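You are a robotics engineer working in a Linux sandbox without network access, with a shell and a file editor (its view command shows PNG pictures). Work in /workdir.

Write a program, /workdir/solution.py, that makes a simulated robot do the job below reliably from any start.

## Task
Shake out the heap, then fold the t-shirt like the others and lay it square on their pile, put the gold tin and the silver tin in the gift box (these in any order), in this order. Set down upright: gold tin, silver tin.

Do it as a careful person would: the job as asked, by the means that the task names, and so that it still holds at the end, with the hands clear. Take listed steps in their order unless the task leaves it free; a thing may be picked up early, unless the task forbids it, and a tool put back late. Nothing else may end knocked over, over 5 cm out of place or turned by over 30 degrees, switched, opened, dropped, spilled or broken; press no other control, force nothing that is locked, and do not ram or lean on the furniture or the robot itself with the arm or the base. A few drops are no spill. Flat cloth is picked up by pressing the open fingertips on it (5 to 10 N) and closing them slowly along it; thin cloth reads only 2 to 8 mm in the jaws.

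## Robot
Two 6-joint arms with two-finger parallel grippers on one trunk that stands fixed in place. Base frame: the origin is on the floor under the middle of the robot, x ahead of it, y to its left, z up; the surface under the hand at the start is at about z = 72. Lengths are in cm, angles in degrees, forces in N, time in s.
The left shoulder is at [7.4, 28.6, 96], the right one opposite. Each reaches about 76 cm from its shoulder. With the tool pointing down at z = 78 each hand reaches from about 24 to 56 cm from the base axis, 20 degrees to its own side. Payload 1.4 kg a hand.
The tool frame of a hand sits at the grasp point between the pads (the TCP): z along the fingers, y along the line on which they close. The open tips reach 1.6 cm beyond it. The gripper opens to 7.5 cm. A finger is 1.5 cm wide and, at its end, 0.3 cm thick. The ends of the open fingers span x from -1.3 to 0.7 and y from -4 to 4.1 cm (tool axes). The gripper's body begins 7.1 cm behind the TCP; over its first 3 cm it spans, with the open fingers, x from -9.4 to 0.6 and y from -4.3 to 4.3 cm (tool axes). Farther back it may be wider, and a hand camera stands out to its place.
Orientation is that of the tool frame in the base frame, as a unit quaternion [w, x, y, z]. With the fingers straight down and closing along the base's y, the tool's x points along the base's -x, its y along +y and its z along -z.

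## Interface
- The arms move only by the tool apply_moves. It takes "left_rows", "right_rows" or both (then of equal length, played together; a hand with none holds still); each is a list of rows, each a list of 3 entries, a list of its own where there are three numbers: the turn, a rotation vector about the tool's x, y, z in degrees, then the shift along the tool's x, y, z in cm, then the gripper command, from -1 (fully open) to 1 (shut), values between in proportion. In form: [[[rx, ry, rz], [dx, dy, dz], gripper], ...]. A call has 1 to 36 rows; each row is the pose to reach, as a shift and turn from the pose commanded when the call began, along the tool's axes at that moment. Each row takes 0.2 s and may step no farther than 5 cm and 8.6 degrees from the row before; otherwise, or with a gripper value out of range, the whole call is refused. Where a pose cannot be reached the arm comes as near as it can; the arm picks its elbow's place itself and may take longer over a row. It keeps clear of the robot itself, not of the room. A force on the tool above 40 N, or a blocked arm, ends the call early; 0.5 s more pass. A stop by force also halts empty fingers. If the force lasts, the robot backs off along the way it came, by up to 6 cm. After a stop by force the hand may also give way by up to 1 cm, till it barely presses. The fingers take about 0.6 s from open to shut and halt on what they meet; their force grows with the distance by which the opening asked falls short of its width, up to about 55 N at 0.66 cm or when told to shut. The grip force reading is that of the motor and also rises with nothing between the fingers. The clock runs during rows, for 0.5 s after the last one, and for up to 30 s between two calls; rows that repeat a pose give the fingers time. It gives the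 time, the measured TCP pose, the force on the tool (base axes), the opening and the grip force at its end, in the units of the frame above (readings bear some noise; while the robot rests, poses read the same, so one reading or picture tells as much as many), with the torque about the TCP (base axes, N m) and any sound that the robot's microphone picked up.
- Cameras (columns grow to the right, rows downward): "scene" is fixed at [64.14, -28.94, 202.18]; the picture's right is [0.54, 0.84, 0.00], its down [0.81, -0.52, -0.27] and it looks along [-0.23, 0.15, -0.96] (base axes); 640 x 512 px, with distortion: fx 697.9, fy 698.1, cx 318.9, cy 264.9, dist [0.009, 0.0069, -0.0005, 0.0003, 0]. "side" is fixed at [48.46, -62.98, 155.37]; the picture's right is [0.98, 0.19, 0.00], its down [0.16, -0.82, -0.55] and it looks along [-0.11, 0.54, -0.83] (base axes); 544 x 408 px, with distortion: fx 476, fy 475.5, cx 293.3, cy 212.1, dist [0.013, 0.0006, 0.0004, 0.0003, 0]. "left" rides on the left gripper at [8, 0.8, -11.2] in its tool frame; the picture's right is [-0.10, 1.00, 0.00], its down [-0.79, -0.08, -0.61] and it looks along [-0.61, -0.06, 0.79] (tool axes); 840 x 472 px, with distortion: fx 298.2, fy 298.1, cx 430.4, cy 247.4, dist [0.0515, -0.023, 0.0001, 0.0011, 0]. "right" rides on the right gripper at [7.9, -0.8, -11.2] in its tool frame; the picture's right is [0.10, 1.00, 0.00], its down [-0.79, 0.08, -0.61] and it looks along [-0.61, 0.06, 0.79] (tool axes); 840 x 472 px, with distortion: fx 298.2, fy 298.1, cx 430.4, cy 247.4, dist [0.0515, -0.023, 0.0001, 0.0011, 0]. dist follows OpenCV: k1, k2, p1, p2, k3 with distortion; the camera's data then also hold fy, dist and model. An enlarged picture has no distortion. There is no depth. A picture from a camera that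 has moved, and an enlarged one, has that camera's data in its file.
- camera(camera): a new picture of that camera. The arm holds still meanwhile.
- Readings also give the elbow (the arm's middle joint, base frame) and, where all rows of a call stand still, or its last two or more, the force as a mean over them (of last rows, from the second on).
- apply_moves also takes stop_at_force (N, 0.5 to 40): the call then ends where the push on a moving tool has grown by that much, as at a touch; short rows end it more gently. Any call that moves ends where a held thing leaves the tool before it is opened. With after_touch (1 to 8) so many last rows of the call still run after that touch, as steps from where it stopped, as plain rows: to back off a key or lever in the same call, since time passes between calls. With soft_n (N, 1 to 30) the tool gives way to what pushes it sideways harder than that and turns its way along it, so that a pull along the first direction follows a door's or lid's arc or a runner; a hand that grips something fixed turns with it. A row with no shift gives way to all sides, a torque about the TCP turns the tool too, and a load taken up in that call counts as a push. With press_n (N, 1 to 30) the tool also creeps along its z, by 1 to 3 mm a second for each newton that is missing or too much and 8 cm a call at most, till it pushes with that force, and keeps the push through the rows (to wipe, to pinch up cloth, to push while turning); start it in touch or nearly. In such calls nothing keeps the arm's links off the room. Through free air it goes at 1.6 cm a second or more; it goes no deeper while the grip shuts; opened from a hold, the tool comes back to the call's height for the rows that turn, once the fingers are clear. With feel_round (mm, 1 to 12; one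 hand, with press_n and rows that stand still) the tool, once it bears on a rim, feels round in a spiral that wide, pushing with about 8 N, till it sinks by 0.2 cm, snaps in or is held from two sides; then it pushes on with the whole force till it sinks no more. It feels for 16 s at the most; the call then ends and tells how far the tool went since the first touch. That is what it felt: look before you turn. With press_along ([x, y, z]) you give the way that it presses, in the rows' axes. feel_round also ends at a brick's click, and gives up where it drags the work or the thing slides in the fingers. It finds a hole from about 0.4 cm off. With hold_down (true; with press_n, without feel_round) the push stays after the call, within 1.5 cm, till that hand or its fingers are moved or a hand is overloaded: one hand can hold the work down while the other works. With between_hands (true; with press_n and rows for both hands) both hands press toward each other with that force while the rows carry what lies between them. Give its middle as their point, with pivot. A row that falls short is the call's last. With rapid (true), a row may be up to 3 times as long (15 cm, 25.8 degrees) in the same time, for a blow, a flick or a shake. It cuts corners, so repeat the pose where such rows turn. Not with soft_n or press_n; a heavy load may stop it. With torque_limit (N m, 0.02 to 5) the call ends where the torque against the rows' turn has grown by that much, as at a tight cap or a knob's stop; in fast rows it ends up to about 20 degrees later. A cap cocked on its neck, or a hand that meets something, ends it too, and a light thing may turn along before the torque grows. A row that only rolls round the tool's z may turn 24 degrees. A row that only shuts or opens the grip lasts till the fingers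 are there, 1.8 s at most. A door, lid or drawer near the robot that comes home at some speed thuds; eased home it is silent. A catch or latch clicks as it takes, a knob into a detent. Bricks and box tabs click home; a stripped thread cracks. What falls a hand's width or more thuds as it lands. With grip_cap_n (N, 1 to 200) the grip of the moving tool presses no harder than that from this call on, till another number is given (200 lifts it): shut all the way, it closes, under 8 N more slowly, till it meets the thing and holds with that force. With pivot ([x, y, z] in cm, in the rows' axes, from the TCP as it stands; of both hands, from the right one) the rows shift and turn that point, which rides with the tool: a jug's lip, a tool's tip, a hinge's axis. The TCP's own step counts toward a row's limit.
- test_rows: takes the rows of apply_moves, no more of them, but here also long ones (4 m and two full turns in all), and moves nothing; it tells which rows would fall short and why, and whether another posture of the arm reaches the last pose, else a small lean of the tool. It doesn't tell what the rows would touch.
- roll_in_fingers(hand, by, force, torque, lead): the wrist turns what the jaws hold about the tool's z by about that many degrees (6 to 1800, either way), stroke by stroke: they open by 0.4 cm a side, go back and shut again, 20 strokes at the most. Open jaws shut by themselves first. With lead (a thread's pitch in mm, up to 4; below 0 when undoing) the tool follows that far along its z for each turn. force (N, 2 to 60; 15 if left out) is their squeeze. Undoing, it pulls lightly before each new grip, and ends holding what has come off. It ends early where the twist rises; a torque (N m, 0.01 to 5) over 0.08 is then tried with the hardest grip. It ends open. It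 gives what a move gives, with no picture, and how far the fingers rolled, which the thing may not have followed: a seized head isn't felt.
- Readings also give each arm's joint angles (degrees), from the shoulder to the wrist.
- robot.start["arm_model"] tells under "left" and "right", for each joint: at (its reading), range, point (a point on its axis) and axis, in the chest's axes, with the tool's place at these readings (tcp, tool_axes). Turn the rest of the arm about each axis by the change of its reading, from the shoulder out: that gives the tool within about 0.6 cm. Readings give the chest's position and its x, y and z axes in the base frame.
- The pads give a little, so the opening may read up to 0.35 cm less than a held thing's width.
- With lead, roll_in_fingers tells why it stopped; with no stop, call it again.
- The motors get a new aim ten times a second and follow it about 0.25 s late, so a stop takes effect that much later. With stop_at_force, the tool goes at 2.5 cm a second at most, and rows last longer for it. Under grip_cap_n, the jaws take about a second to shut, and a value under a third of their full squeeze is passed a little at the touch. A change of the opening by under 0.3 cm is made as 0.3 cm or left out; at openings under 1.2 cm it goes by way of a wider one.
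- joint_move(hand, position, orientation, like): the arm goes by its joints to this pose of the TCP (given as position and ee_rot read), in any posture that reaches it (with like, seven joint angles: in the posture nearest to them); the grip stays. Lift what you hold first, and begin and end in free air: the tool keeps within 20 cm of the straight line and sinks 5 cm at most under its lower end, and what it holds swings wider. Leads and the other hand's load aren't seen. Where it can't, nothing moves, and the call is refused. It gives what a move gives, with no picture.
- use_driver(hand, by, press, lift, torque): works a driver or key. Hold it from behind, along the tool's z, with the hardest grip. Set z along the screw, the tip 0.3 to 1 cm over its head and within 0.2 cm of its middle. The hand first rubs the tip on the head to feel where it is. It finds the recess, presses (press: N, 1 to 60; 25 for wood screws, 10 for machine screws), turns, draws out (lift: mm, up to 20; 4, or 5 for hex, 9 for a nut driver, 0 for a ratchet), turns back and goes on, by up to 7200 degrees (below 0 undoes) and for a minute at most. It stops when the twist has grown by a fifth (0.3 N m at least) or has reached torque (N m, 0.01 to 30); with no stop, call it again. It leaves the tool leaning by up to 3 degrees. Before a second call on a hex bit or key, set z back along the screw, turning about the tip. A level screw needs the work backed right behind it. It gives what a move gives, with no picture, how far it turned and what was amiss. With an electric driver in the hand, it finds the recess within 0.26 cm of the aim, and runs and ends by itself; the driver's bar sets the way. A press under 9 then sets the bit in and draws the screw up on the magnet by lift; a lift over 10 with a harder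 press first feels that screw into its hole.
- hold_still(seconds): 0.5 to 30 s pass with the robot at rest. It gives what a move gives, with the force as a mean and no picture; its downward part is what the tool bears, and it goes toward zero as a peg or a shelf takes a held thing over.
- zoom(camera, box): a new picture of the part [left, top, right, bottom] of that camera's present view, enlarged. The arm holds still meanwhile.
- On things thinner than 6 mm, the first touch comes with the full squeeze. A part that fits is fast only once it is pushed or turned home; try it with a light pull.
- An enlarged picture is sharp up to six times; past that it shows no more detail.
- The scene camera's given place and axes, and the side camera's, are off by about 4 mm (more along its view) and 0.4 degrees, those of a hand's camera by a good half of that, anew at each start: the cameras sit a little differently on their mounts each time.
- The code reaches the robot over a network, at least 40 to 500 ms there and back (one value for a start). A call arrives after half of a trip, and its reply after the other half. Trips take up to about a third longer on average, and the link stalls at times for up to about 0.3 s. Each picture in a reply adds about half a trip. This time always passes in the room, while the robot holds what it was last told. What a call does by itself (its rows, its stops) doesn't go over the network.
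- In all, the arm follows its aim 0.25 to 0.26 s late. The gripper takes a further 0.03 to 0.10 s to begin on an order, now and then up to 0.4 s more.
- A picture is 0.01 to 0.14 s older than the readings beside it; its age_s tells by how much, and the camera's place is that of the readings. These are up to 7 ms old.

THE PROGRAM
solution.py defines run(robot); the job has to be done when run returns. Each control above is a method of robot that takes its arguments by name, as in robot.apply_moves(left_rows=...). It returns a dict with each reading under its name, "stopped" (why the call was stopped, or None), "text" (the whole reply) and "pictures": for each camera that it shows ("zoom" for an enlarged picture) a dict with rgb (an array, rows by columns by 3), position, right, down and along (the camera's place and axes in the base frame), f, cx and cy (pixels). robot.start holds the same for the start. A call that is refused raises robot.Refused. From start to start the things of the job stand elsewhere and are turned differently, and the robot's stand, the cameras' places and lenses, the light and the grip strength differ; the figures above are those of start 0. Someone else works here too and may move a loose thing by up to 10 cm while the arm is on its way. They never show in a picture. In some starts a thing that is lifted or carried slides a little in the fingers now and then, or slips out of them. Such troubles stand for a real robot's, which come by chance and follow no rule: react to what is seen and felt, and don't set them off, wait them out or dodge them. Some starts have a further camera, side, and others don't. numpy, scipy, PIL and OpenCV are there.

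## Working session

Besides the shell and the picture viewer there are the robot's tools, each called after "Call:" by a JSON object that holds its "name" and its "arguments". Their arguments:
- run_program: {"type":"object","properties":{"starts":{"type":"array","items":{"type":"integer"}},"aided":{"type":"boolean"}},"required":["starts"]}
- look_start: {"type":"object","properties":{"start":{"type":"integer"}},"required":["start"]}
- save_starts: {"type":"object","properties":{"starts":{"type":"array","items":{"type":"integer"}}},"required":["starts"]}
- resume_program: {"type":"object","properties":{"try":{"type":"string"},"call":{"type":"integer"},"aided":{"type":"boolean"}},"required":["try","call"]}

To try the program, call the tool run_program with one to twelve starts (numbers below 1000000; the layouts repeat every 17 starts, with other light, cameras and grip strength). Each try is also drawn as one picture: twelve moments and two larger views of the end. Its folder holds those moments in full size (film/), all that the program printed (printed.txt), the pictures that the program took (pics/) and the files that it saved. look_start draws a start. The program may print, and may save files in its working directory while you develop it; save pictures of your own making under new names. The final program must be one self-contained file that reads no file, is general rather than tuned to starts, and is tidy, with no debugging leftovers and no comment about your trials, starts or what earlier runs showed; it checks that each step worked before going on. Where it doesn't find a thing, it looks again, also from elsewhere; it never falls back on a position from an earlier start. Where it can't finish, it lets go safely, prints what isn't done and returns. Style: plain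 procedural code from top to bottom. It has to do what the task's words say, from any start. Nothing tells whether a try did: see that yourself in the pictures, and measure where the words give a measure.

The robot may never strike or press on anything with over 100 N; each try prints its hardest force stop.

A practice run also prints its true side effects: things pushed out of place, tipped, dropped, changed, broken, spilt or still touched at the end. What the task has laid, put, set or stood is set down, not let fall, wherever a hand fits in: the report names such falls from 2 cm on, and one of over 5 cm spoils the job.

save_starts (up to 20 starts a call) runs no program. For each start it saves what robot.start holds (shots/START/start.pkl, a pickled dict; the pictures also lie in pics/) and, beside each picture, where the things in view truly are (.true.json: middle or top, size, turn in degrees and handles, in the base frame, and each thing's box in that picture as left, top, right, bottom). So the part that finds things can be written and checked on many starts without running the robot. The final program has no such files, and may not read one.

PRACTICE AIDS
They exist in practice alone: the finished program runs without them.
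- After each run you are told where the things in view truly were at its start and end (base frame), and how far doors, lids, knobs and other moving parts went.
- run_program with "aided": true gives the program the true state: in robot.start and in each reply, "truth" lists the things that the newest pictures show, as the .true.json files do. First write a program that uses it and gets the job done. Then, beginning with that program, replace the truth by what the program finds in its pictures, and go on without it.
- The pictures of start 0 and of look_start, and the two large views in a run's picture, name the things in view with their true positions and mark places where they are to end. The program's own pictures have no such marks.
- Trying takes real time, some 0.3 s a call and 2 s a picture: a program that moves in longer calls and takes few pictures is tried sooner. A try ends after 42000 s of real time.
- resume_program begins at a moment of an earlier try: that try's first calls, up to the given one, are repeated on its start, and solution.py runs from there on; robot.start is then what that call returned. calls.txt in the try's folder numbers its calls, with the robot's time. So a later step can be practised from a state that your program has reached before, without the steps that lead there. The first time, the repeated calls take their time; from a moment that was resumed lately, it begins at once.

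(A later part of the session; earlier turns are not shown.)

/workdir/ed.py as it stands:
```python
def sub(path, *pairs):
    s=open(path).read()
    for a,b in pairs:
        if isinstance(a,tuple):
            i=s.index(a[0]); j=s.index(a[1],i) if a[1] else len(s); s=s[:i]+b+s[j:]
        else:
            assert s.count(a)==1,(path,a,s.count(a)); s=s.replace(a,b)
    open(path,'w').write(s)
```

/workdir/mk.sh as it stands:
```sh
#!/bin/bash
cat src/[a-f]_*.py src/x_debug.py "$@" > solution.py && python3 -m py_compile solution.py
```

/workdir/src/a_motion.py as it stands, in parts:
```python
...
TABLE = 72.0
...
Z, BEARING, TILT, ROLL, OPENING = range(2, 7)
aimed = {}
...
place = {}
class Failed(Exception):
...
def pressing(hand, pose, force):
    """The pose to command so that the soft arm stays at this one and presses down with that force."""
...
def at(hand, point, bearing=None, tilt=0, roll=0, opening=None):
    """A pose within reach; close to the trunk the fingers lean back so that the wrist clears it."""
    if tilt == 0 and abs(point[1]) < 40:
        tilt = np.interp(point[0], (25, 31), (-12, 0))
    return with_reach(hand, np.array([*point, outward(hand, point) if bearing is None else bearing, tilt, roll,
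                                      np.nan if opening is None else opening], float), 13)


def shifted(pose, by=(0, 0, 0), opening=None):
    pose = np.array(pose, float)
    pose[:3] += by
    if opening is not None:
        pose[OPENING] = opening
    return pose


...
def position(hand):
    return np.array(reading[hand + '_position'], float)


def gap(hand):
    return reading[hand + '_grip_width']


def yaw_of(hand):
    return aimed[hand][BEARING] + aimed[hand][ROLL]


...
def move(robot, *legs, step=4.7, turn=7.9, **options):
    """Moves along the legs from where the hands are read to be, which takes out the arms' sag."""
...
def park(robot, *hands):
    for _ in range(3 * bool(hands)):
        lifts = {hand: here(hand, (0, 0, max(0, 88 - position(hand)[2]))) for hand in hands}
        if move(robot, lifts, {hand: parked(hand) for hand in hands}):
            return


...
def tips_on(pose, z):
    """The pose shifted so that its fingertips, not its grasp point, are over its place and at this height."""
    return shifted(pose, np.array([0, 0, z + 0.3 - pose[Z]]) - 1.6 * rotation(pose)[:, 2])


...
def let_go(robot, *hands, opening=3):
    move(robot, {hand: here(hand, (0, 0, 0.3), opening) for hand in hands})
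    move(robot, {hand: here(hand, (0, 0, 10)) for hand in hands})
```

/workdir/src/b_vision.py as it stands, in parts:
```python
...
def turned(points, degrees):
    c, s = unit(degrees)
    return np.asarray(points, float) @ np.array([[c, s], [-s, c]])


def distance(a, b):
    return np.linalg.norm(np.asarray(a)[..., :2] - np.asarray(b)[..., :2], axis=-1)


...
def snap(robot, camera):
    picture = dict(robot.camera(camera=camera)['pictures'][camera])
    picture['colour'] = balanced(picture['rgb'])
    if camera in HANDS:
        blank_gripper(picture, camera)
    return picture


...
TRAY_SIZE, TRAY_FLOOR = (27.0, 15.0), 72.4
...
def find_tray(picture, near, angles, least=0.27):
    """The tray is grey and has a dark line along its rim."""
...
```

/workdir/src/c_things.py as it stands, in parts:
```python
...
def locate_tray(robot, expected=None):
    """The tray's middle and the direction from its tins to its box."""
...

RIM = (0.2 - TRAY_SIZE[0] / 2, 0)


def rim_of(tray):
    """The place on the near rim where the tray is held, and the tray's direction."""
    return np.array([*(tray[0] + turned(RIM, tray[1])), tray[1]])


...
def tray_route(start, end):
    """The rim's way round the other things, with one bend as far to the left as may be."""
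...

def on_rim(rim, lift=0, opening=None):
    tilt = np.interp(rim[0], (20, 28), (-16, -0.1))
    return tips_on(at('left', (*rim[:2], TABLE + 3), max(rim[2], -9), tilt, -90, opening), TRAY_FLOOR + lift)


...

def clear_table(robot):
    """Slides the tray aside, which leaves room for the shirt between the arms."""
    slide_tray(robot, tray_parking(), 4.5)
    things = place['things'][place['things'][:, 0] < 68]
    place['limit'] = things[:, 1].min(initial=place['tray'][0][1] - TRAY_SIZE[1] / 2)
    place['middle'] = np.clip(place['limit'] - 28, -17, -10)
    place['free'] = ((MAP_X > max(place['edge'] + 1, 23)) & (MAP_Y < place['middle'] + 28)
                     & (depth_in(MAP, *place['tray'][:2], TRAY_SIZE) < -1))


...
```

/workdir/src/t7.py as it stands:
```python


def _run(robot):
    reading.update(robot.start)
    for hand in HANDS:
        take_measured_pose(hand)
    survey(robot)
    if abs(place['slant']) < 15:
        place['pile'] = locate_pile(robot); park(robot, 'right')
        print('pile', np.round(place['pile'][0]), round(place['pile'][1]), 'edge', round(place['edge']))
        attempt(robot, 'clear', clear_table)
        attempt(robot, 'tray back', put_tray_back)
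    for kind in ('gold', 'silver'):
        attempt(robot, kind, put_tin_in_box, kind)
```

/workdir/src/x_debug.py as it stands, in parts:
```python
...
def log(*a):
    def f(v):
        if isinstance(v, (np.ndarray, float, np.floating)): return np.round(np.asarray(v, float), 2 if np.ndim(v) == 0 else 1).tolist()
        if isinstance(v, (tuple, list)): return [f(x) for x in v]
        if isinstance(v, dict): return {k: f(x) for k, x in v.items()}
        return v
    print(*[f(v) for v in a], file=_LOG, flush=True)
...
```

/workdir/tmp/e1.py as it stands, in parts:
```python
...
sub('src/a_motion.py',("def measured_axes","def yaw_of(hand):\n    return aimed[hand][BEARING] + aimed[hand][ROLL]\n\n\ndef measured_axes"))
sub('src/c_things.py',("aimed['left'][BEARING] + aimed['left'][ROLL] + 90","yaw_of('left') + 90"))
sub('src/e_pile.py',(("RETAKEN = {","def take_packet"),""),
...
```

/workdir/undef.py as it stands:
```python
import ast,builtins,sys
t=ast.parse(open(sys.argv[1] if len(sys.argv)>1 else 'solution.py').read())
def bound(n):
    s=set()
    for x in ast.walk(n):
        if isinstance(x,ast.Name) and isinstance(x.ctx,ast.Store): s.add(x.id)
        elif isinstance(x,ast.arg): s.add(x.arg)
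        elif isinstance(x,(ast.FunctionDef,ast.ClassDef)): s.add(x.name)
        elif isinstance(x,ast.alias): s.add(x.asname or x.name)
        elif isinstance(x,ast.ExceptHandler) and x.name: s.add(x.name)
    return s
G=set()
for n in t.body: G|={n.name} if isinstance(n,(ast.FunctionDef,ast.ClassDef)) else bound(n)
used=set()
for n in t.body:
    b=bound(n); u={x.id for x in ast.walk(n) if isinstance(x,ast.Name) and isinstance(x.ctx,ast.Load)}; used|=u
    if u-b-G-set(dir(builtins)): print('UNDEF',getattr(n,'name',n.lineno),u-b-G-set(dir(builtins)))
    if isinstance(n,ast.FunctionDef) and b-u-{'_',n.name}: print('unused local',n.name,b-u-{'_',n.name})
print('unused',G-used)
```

View /workdir/tmp/m.png

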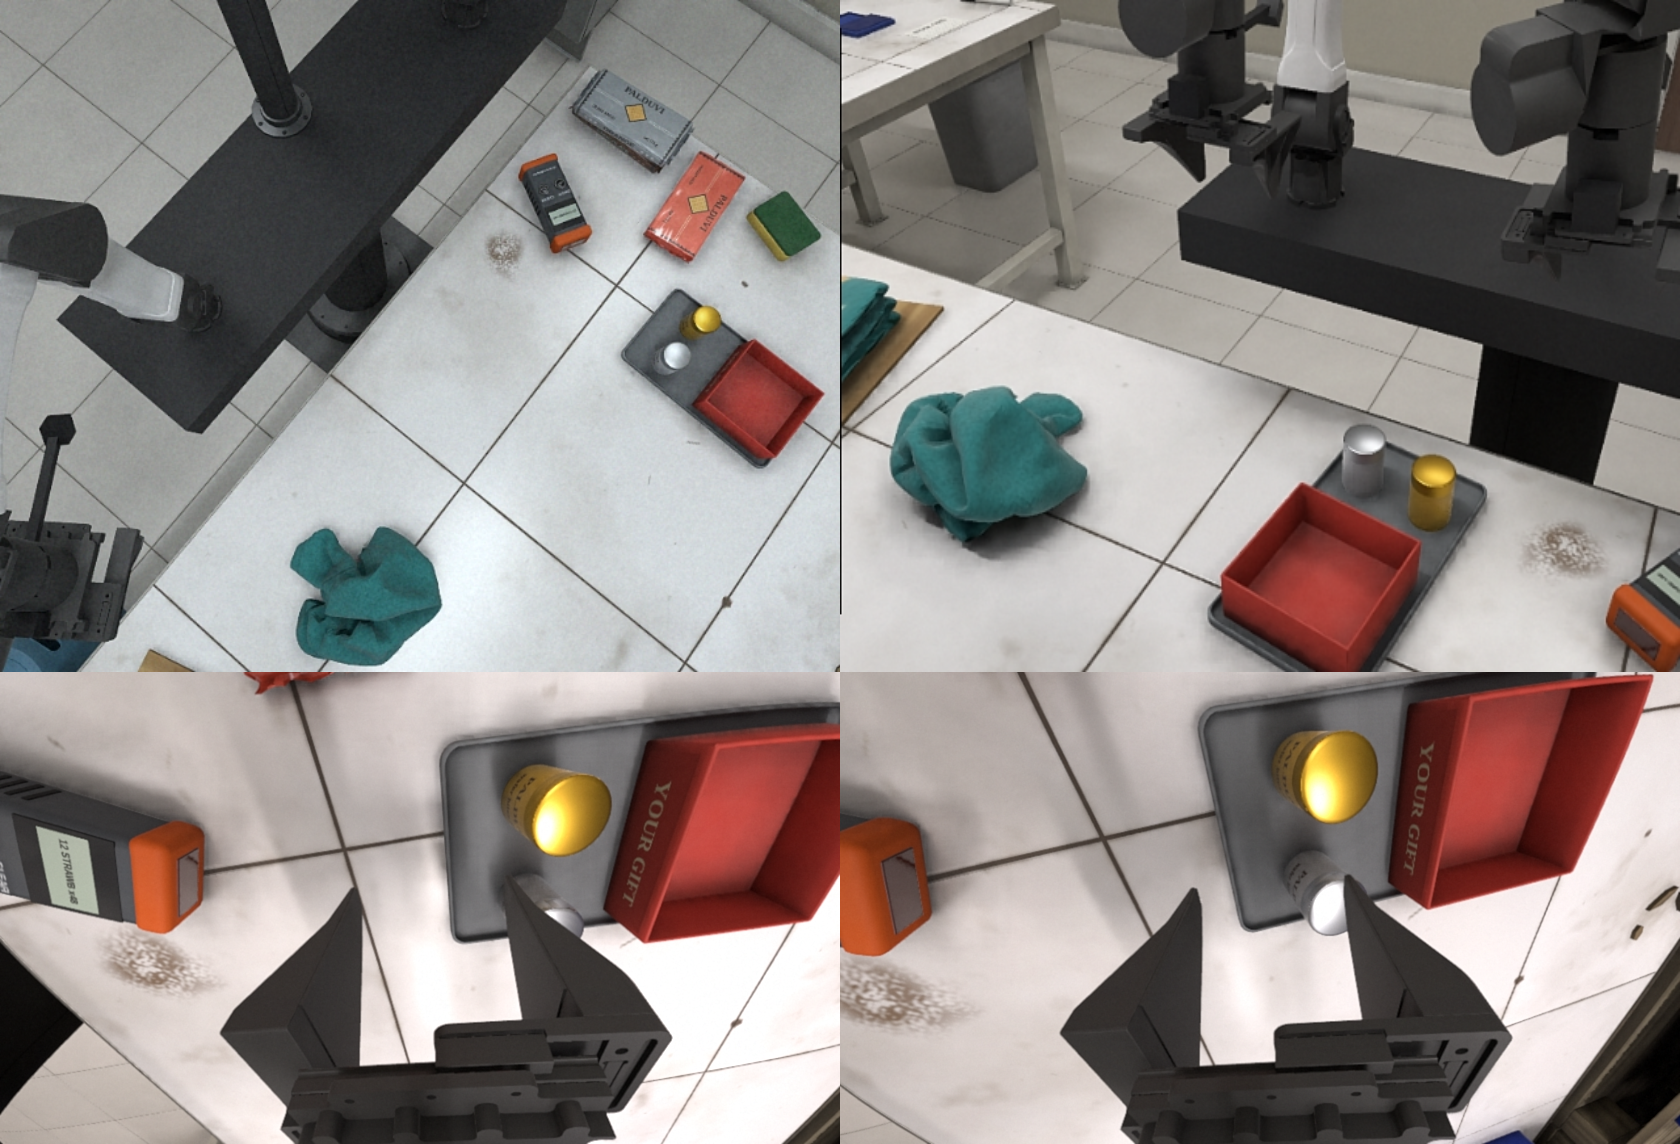

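```bash
cd /workdir && ls runs/060_start106/film runs/060_start100/film runs/060_start105/film; for s in 86 100 102 103 104 105 106 107 108; do echo == $s; grep -E 'drag_tray' runs/060_start$s/log.txt | sed -n '2,5p;8,11p' | cut -c1-120; done
```

```text
runs/060_start100/film:
00_0s.png
01_3s.png
02_17s.png
03_33s.png
04_39s.png
05_54s.png
06_55s.png
07_65s.png
08_74s.png
09_79s.png
10_92s.png
11_92s.png

runs/060_start105/film:
00_0s.png
01_3s.png
02_16s.png
03_33s.png
04_42s.png
05_58s.png
06_59s.png
07_69s.png
08_77s.png
09_83s.png
10_96s.png
11_96s.png

runs/060_start106/film:
00_0s.png
01_15s.png
02_39s.png
03_57s.png
04_78s.png
05_101s.png
06_118s.png
07_141s.png
08_170s.png
09_199s.png
10_222s.png
11_244s.png
== 86
15 drag_tray<slide_tray t=24/28 l 26.2,1.4,74.8,-7,-4,-90 e-0.1,0.0,-0.6 1° F-1,0,0 w0.26
16 drag_tray<slide_tray t=29/34 l 59.7,21.4,74.9,0,12,-90 e-2.4,-0.3,-0.7 4° F-3,1,-1 w0.26
17 drag_tray<slide_tray t=30/36 l 59.7,21.4,74.9,0,12,-90 e0.2,0.3,-0.5 4° F-5,1,-3 w0.26
18 let_go<drag_tray t=31/37 l 59.9,21.7,74.7,0,12,-90 e0.9,-0.1,0.2 2° F-1,-1,0 w2.96
28 drag_tray<slide_tray t=51/56 l 59.6,20.8,74.8,0,12,-90 e-0.3,0.2,-0.6 0° F2,-1,-1 w0.32
29 drag_tray<slide_tray t=56/64 l 26.9,2.3,74.9,-9,-2,-90 e0.7,-0.4,-0.7 2° F2,-0,-1 w0.26
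30 drag_tray<slide_tray t=57/65 l 26.9,2.3,74.9,-9,-2,-90 e-0.4,0.0,-0.2 1° F1,-2,-2 w0.26
31 let_go<drag_tray t=58/67 l 26.6,2.4,75.0,-9,-2,-90 e-0.3,0.5,0.2 1° F1,0,-0 w3.04
== 100
15 drag_tray<slide_tray t=21/26 l 30.7,1.3,74.8,-2,-0,-90 e0.1,-0.0,-0.6 1° F1,-1,0 w0.25
16 drag_tray<slide_tray t=26/33 l 61.3,22.3,74.8,0,16,-90 e-2.2,-0.2,-0.5 4° F-3,1,-1 w0.25
17 drag_tray<slide_tray t=27/35 l 61.3,22.3,74.8,0,16,-90 e-0.2,0.2,-0.5 5° F-4,1,-1 w0.25
18 let_go<drag_tray t=28/36 l 61.2,22.5,74.6,0,16,-90 e1.2,-0.2,0.2 2° F-1,0,0 w2.94
25 drag_tray<slide_tray t=43/50 l 61.0,22.5,74.7,0,16,-90 e0.1,-0.0,-0.5 1° F2,-1,2 w0.40
26 drag_tray<slide_tray t=47/57 l 30.0,2.0,74.9,0,-0,-90 e0.6,0.3,-0.7 2° F3,1,2 w0.25
27 drag_tray<slide_tray t=48/58 l 30.0,2.0,74.9,0,-0,-90 e-0.4,-0.1,-0.4 1° F2,-0,-2 w0.25
28 let_go<drag_tray t=49/59 l 29.6,1.9,74.8,0,-0,-90 e-0.3,0.1,0.4 1° F0,-0,0 w3.04
== 102
17 drag_tray<slide_tray t=27/32 l 35.2,-0.9,74.8,-9,-0,-90 e-0.0,-0.2,-0.7 2° F-1,1,-2 w0.23
18 drag_tray<slide_tray t=31/38 l 58.3,17.5,74.9,0,12,-90 e-2.2,0.0,-0.6 4° F-2,-1,-2 w0.25
19 drag_tray<slide_tray t=32/40 l 58.3,17.5,74.9,0,12,-90 e0.1,0.2,-0.6 4° F-3,1,-2 w0.25
20 let_go<drag_tray t=33/41 l 58.4,17.8,74.6,0,12,-90 e1.4,-0.2,0.8 1° F2,-0,-0 w2.97
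30 drag_tray<slide_tray t=54/61 l 58.4,17.5,74.8,0,12,-90 e-0.0,-0.1,-0.6 1° F2,0,-0 w0.35
31 drag_tray<slide_tray t=58/67 l 35.1,-3.2,74.9,-9,-0,-90 e0.0,0.5,-0.4 1° F-1,1,-2 w0.25
32 drag_tray<slide_tray t=59/69 l 35.1,-3.2,74.9,-9,-0,-90 e-0.1,0.2,-0.1 2° F-1,4,-1 w0.25
33 let_go<drag_tray t=60/70 l 35.0,-3.0,75.1,-9,-0,-90 e0.1,-0.5,0.2 1° F-1,1,-0 w2.97
== 103
15 drag_tray<slide_tray t=26/30 l 26.2,1.8,74.8,-8,-4,-90 e0.1,-0.2,-0.6 1° F1,-2,2 w0.26
16 drag_tray<slide_tray t=32/37 l 59.5,21.1,74.9,0,12,-90 e-2.5,-0.0,-0.7 4° F-2,-0,-2 w0.26
17 drag_tray<slide_tray t=33/39 l 59.5,21.1,74.9,0,12,-90 e0.2,0.2,-0.5 4° F-6,1,-3 w0.26
18 let_go<drag_tray t=34/41 l 59.7,21.3,74.7,0,12,-90 e1.1,-0.2,0.5 2° F-2,-1,-0 w2.94
28 drag_tray<slide_tray t=56/61 l 59.1,20.5,74.8,0,12,-90 e0.2,0.0,-0.7 1° F1,-0,3 w0.35
29 drag_tray<slide_tray t=61/68 l 27.2,3.1,74.9,-9,-2,-90 e0.2,-0.0,-0.7 2° F2,-0,-2 w0.26
30 drag_tray<slide_tray t=62/71 l 27.2,3.1,74.9,-9,-2,-90 e-0.1,0.0,-0.3 1° F2,-1,-2 w0.26
31 let_go<drag_tray t=63/72 l 27.0,3.1,74.8,-9,-2,-90 e-0.2,0.2,0.2 1° F1,-1,-0 w3.04
== 104
15 drag_tray<slide_tray t=24/28 l 27.1,7.1,74.8,-8,-2,-90 e0.1,-0.1,-0.5 1° F-1,1,1 w0.24
16 drag_tray<slide_tray t=28/35 l 59.5,25.5,74.9,0,10,-90 e-2.2,-0.3,-0.6 4° F-2,0,-3 w0.24
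17 drag_tray<slide_tray t=29/37 l 59.5,25.5,74.9,0,10,-90 e0.2,-0.0,-0.4 4° F0,-1,-3 w0.24
18 let_go<drag_tray t=30/38 l 59.7,25.5,74.7,0,10,-90 e1.0,-0.1,0.6 2° F1,-0,-1 w2.96
28 drag_tray<slide_tray t=51/58 l 59.4,25.2,74.8,0,10,-90 e0.1,0.1,-0.6 1° F1,1,-0 w0.32
29 drag_tray<slide_tray t=55/65 l 28.1,6.8,74.9,-9,-0,-90 e0.4,-0.4,-0.6 2° F3,0,-0 w0.24
30 drag_tray<slide_tray t=56/67 l 28.1,6.8,74.9,-9,-0,-90 e-0.3,0.1,-0.4 1° F2,-1,-2 w0.24
31 let_go<drag_tray t=58/68 l 27.8,6.9,74.8,-9,-0,-90 e-0.3,0.3,0.1 1° F-0,-0,0 w3.04
== 105
15 drag_tray<slide_tray t=21/26 l 27.3,6.0,74.8,2,-2,-90 e-0.0,-0.1,-0.6 1° F0,-0,1 w0.23
16 drag_tray<slide_tray t=25/33 l 60.0,25.8,74.9,0,10,-90 e-2.1,-0.2,-0.9 4° F1,0,-3 w0.25
17 drag_tray<slide_tray t=26/35 l 60.0,25.8,74.9,0,10,-90 e-0.2,0.1,-0.3 4° F-4,0,-4 w0.25
18 let_go<drag_tray t=28/36 l 59.8,25.9,74.9,0,10,-90 e1.0,-0.1,0.4 2° F-1,-1,-1 w2.95
28 drag_tray<slide_tray t=47/56 l 59.7,25.6,74.8,-2,10,-90 e-0.2,0.2,-1.0 0° F0,-0,-0 w0.34
29 drag_tray<slide_tray t=51/62 l 28.0,6.3,74.9,2,-0,-90 e0.1,0.2,-0.7 1° F2,-0,-3 w0.23
30 drag_tray<slide_tray t=52/64 l 28.0,6.3,74.9,2,-0,-90 e-0.2,0.2,-0.2 1° F1,-0,-3 w0.25
31 let_go<drag_tray t=53/65 l 27.8,6.5,75.0,2,-0,-90 e-0.1,-0.1,0.4 1° F0,-0,-1 w3.04
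== 106
17 drag_tray<slide_tray t=26/32 l 26.7,-11.3,74.8,-8,-3,-90 e0.1,-0.1,-0.1 1° F-2,2,3 w0.25
18 drag_tray<slide_tray t=31/38 l 57.5,11.0,74.8,0,18,-90 e0.5,-2.0,0.5 4° F1,-4,4 w0.29
19 drag_tray<slide_tray t=32/40 l 57.5,11.0,74.8,0,18,-90 e0.2,-0.2,0.4 5° F1,-6,4 w0.29
20 let_go<drag_tray t=34/42 l 57.7,10.8,75.5,0,18,-90 e0.1,1.6,-0.4 3° F2,-2,2 w3.00
29 drag_tray<slide_tray t=52/60 l 58.8,10.8,74.7,-6,18,-90 e-0.1,0.2,0.4 1° F1,-0,3 w0.36
30 drag_tray<slide_tray t=57/68 l 28.1,-7.4,74.9,-8,-0,-90 e2.5,1.2,-0.5 6° F4,2,4 w0.24
31 drag_tray<slide_tray t=58/70 l 28.1,-7.4,74.9,-8,-0,-90 e-0.5,-0.3,-0.4 5° F4,-0,3 w0.24
32 let_go<drag_tray t=59/71 l 27.6,-7.7,74.8,-8,-0,-90 e-1.3,-0.1,-0.3 3° F1,-0,2 w3.05
== 107
15 drag_tray<slide_tray t=23/27 l 34.3,6.0,74.8,8,-0,-90 e0.3,0.1,-0.8 1° F0,-0,2 w0.26
16 drag_tray<slide_tray t=27/34 l 61.5,26.5,74.9,0,14,-90 e-2.2,-0.2,-0.9 4° F-2,-0,-2 w0.26
17 drag_tray<slide_tray t=28/36 l 61.5,26.5,74.9,0,14,-90 e-0.0,0.2,-0.5 4° F-4,0,-2 w0.26
18 let_go<drag_tray t=29/36 l 61.5,26.7,74.7,0,14,-90 e0.9,-0.1,0.3 2° F0,-1,-0 w2.96
25 drag_tray<slide_tray t=44/51 l 61.3,26.5,74.8,0,14,-90 e-0.2,-0.0,-0.9 0° F0,0,-0 w0.39
26 drag_tray<slide_tray t=48/58 l 33.4,5.6,74.9,10,-0,-90 e-0.0,0.4,-0.8 0° F2,-1,-3 w0.26
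27 drag_tray<slide_tray t=49/60 l 33.4,5.6,74.9,10,-0,-90 e-0.4,0.4,-0.3 1° F0,1,-4 w0.26
28 let_go<drag_tray t=51/61 l 33.0,6.0,74.9,10,-0,-90 e0.1,-0.2,0.6 1° F-0,-0,-0 w2.96
== 108
15 drag_tray<slide_tray t=24/29 l 30.2,2.0,74.8,0,-0,-90 e-0.0,-0.1,-0.5 1° F-0,0,0 w0.26
16 drag_tray<slide_tray t=30/36 l 60.1,22.7,74.9,0,12,-90 e-1.3,-0.2,-0.4 2° F-0,0,-2 w0.29
17 drag_tray<slide_tray t=31/38 l 60.1,22.7,74.9,0,12,-90 e-0.7,-0.1,-0.4 4° F-4,1,-2 w0.26
18 let_go<drag_tray t=32/39 l 59.4,22.6,74.8,0,12,-90 e1.1,-0.0,0.5 2° F0,-0,1 w2.95
28 drag_tray<slide_tray t=53/59 l 59.2,22.5,74.8,0,10,-90 e0.2,0.0,-0.4 1° F0,-0,2 w0.30
29 drag_tray<slide_tray t=58/66 l 30.7,3.8,74.9,-4,-0,-90 e0.8,0.3,-0.6 3° F3,1,2 w0.26
30 drag_tray<slide_tray t=59/68 l 30.7,3.8,74.9,-4,-0,-90 e-0.5,0.1,-0.5 2° F3,-0,-1 w0.26
31 let_go<drag_tray t=61/70 l 30.2,3.9,74.7,-4,-0,-90 e-0.5,-0.0,0.0 1° F0,-0,0 w3.04
```

View /workdir/runs/060_start106/film/03_57s.png

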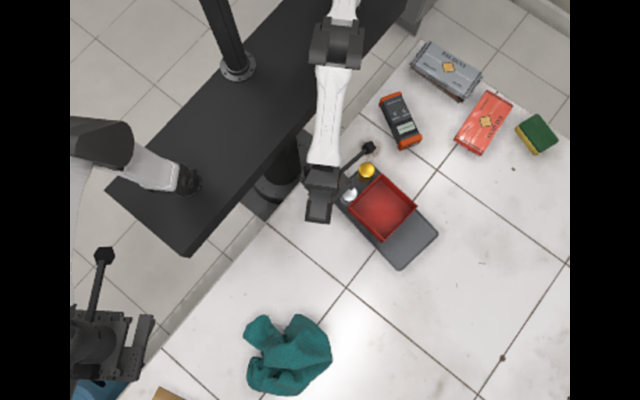

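```bash
cd /workdir && python3 - <<'E'
from ed import sub
sub('src/c_things.py',
("RIM = (0.2 - TRAY_SIZE[0] / 2, 0)\n", "RIM = (0.2 - TRAY_SIZE[0] / 2, 0)\nrim_errors = {}  # places of the rim, and how far from them the left hand's own view showed it\n"),
(("def on_rim(", "def clear_table("), '''def on_rim(rim, lift=0, opening=None, lean=0):
    tilt = np.clip(2 * (rim[0] - 28), -16, max(lean, 0) - 0.1)
    return tips_on(at('left', (*rim[:2], TABLE + 3), max(rim[2], -9), tilt, -90, opening), TRAY_FLOOR + lift)


def as_read(rim):
    """The rim's place in the left hand's own readings, from the errors that were seen near it."""
    weights = 1 / (distance(list(rim_errors), rim) ** 2 + 16)
    return rim + weights @ list(rim_errors.values()) / (weights.sum() + 1 / 900)


def drag_tray(robot, rim, goal):
    """Takes the tray by its near rim and slides it toward the goal, as far as the fingers can keep their lean."""
    pressed = pressing('left', on_rim(rim, 0, 3), 3)
    move(robot, {'left': on_rim(rim, 7, 3), 'rows': 3}, {'left': on_rim(rim, 2.5, 3)})
    move(robot, {'left': on_rim(rim, 0, 3)}, {'left': pressed}, {'left': shifted(pressed, opening=0), 'rows': 4},
         {'left': on_rim(rim, 0.5, 0)}, step=1.2)
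    if 0.1 < gap('left') < 0.8:
        lean, way = aimed['left'][TILT] - 6, [rim_of(place['tray'])]
        for bend in tray_route(way[0], goal) or [goal]:
            way += list(np.linspace(way[-1], bend, 2 + int(distance(way[-1], bend) / 1.8))[1:])
        legs = [{'left': on_rim(as_read(spot), 0.6, lean=lean)} for spot in way[1:]
                if spot[0] > min(28 + lean / 2, way[0][0] - 3)]
        if move(robot, *legs, step=2.4, turn=4):
            move(robot, {**legs[-1], 'rows': 2})
        angle = yaw_of('left') + 90
        place['tray'] = position('left')[:2] - turned(RIM, angle), angle
    let_go(robot, 'left')


def slide_tray(robot, goal, leeway):
    """A large difference between the cameras means that the tray has just been moved, unless it shows twice."""
    error = np.zeros(3)
    for _ in range(10):
        rim = start = rim_of(place['tray'])
        if distance(place['tray'][0], goal[:2] - turned(RIM, goal[2])) < leeway and abs(rim[2] - goal[2]) < 9:
            return
        for _ in range(3):
            move(robot, {'left': on_rim(rim, 14, 7.5)}, {'left': on_rim(rim, 7.5, 7.5)})
            seen = find_tray(snap(robot, 'left'), rim[:2] - turned(RIM, rim[2]), np.arange(-40, 41, 5) + rim[2])
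            rim, before = rim_of(seen) if seen else rim - (4, 0, 0), rim
            if seen and min(distance(rim, before), distance(rim, start)) < 3:
                error, earlier = (rim - start) * (1, 1, 0), error
                if min(distance(rim, start), distance(error, earlier)) < 3:
                    rim_errors[tuple(start)] = error
                    drag_tray(robot, rim, goal)
                break
        park(robot, 'left')
        place['tray'] = locate_tray(robot, place['tray'])
        log('tray', place['tray'], goal)
    raise Failed('the tray did not get to its place')


'''))
E
./mk.sh src/t7.py && python3 undef.py
```

```text
unused {'resume'}
```

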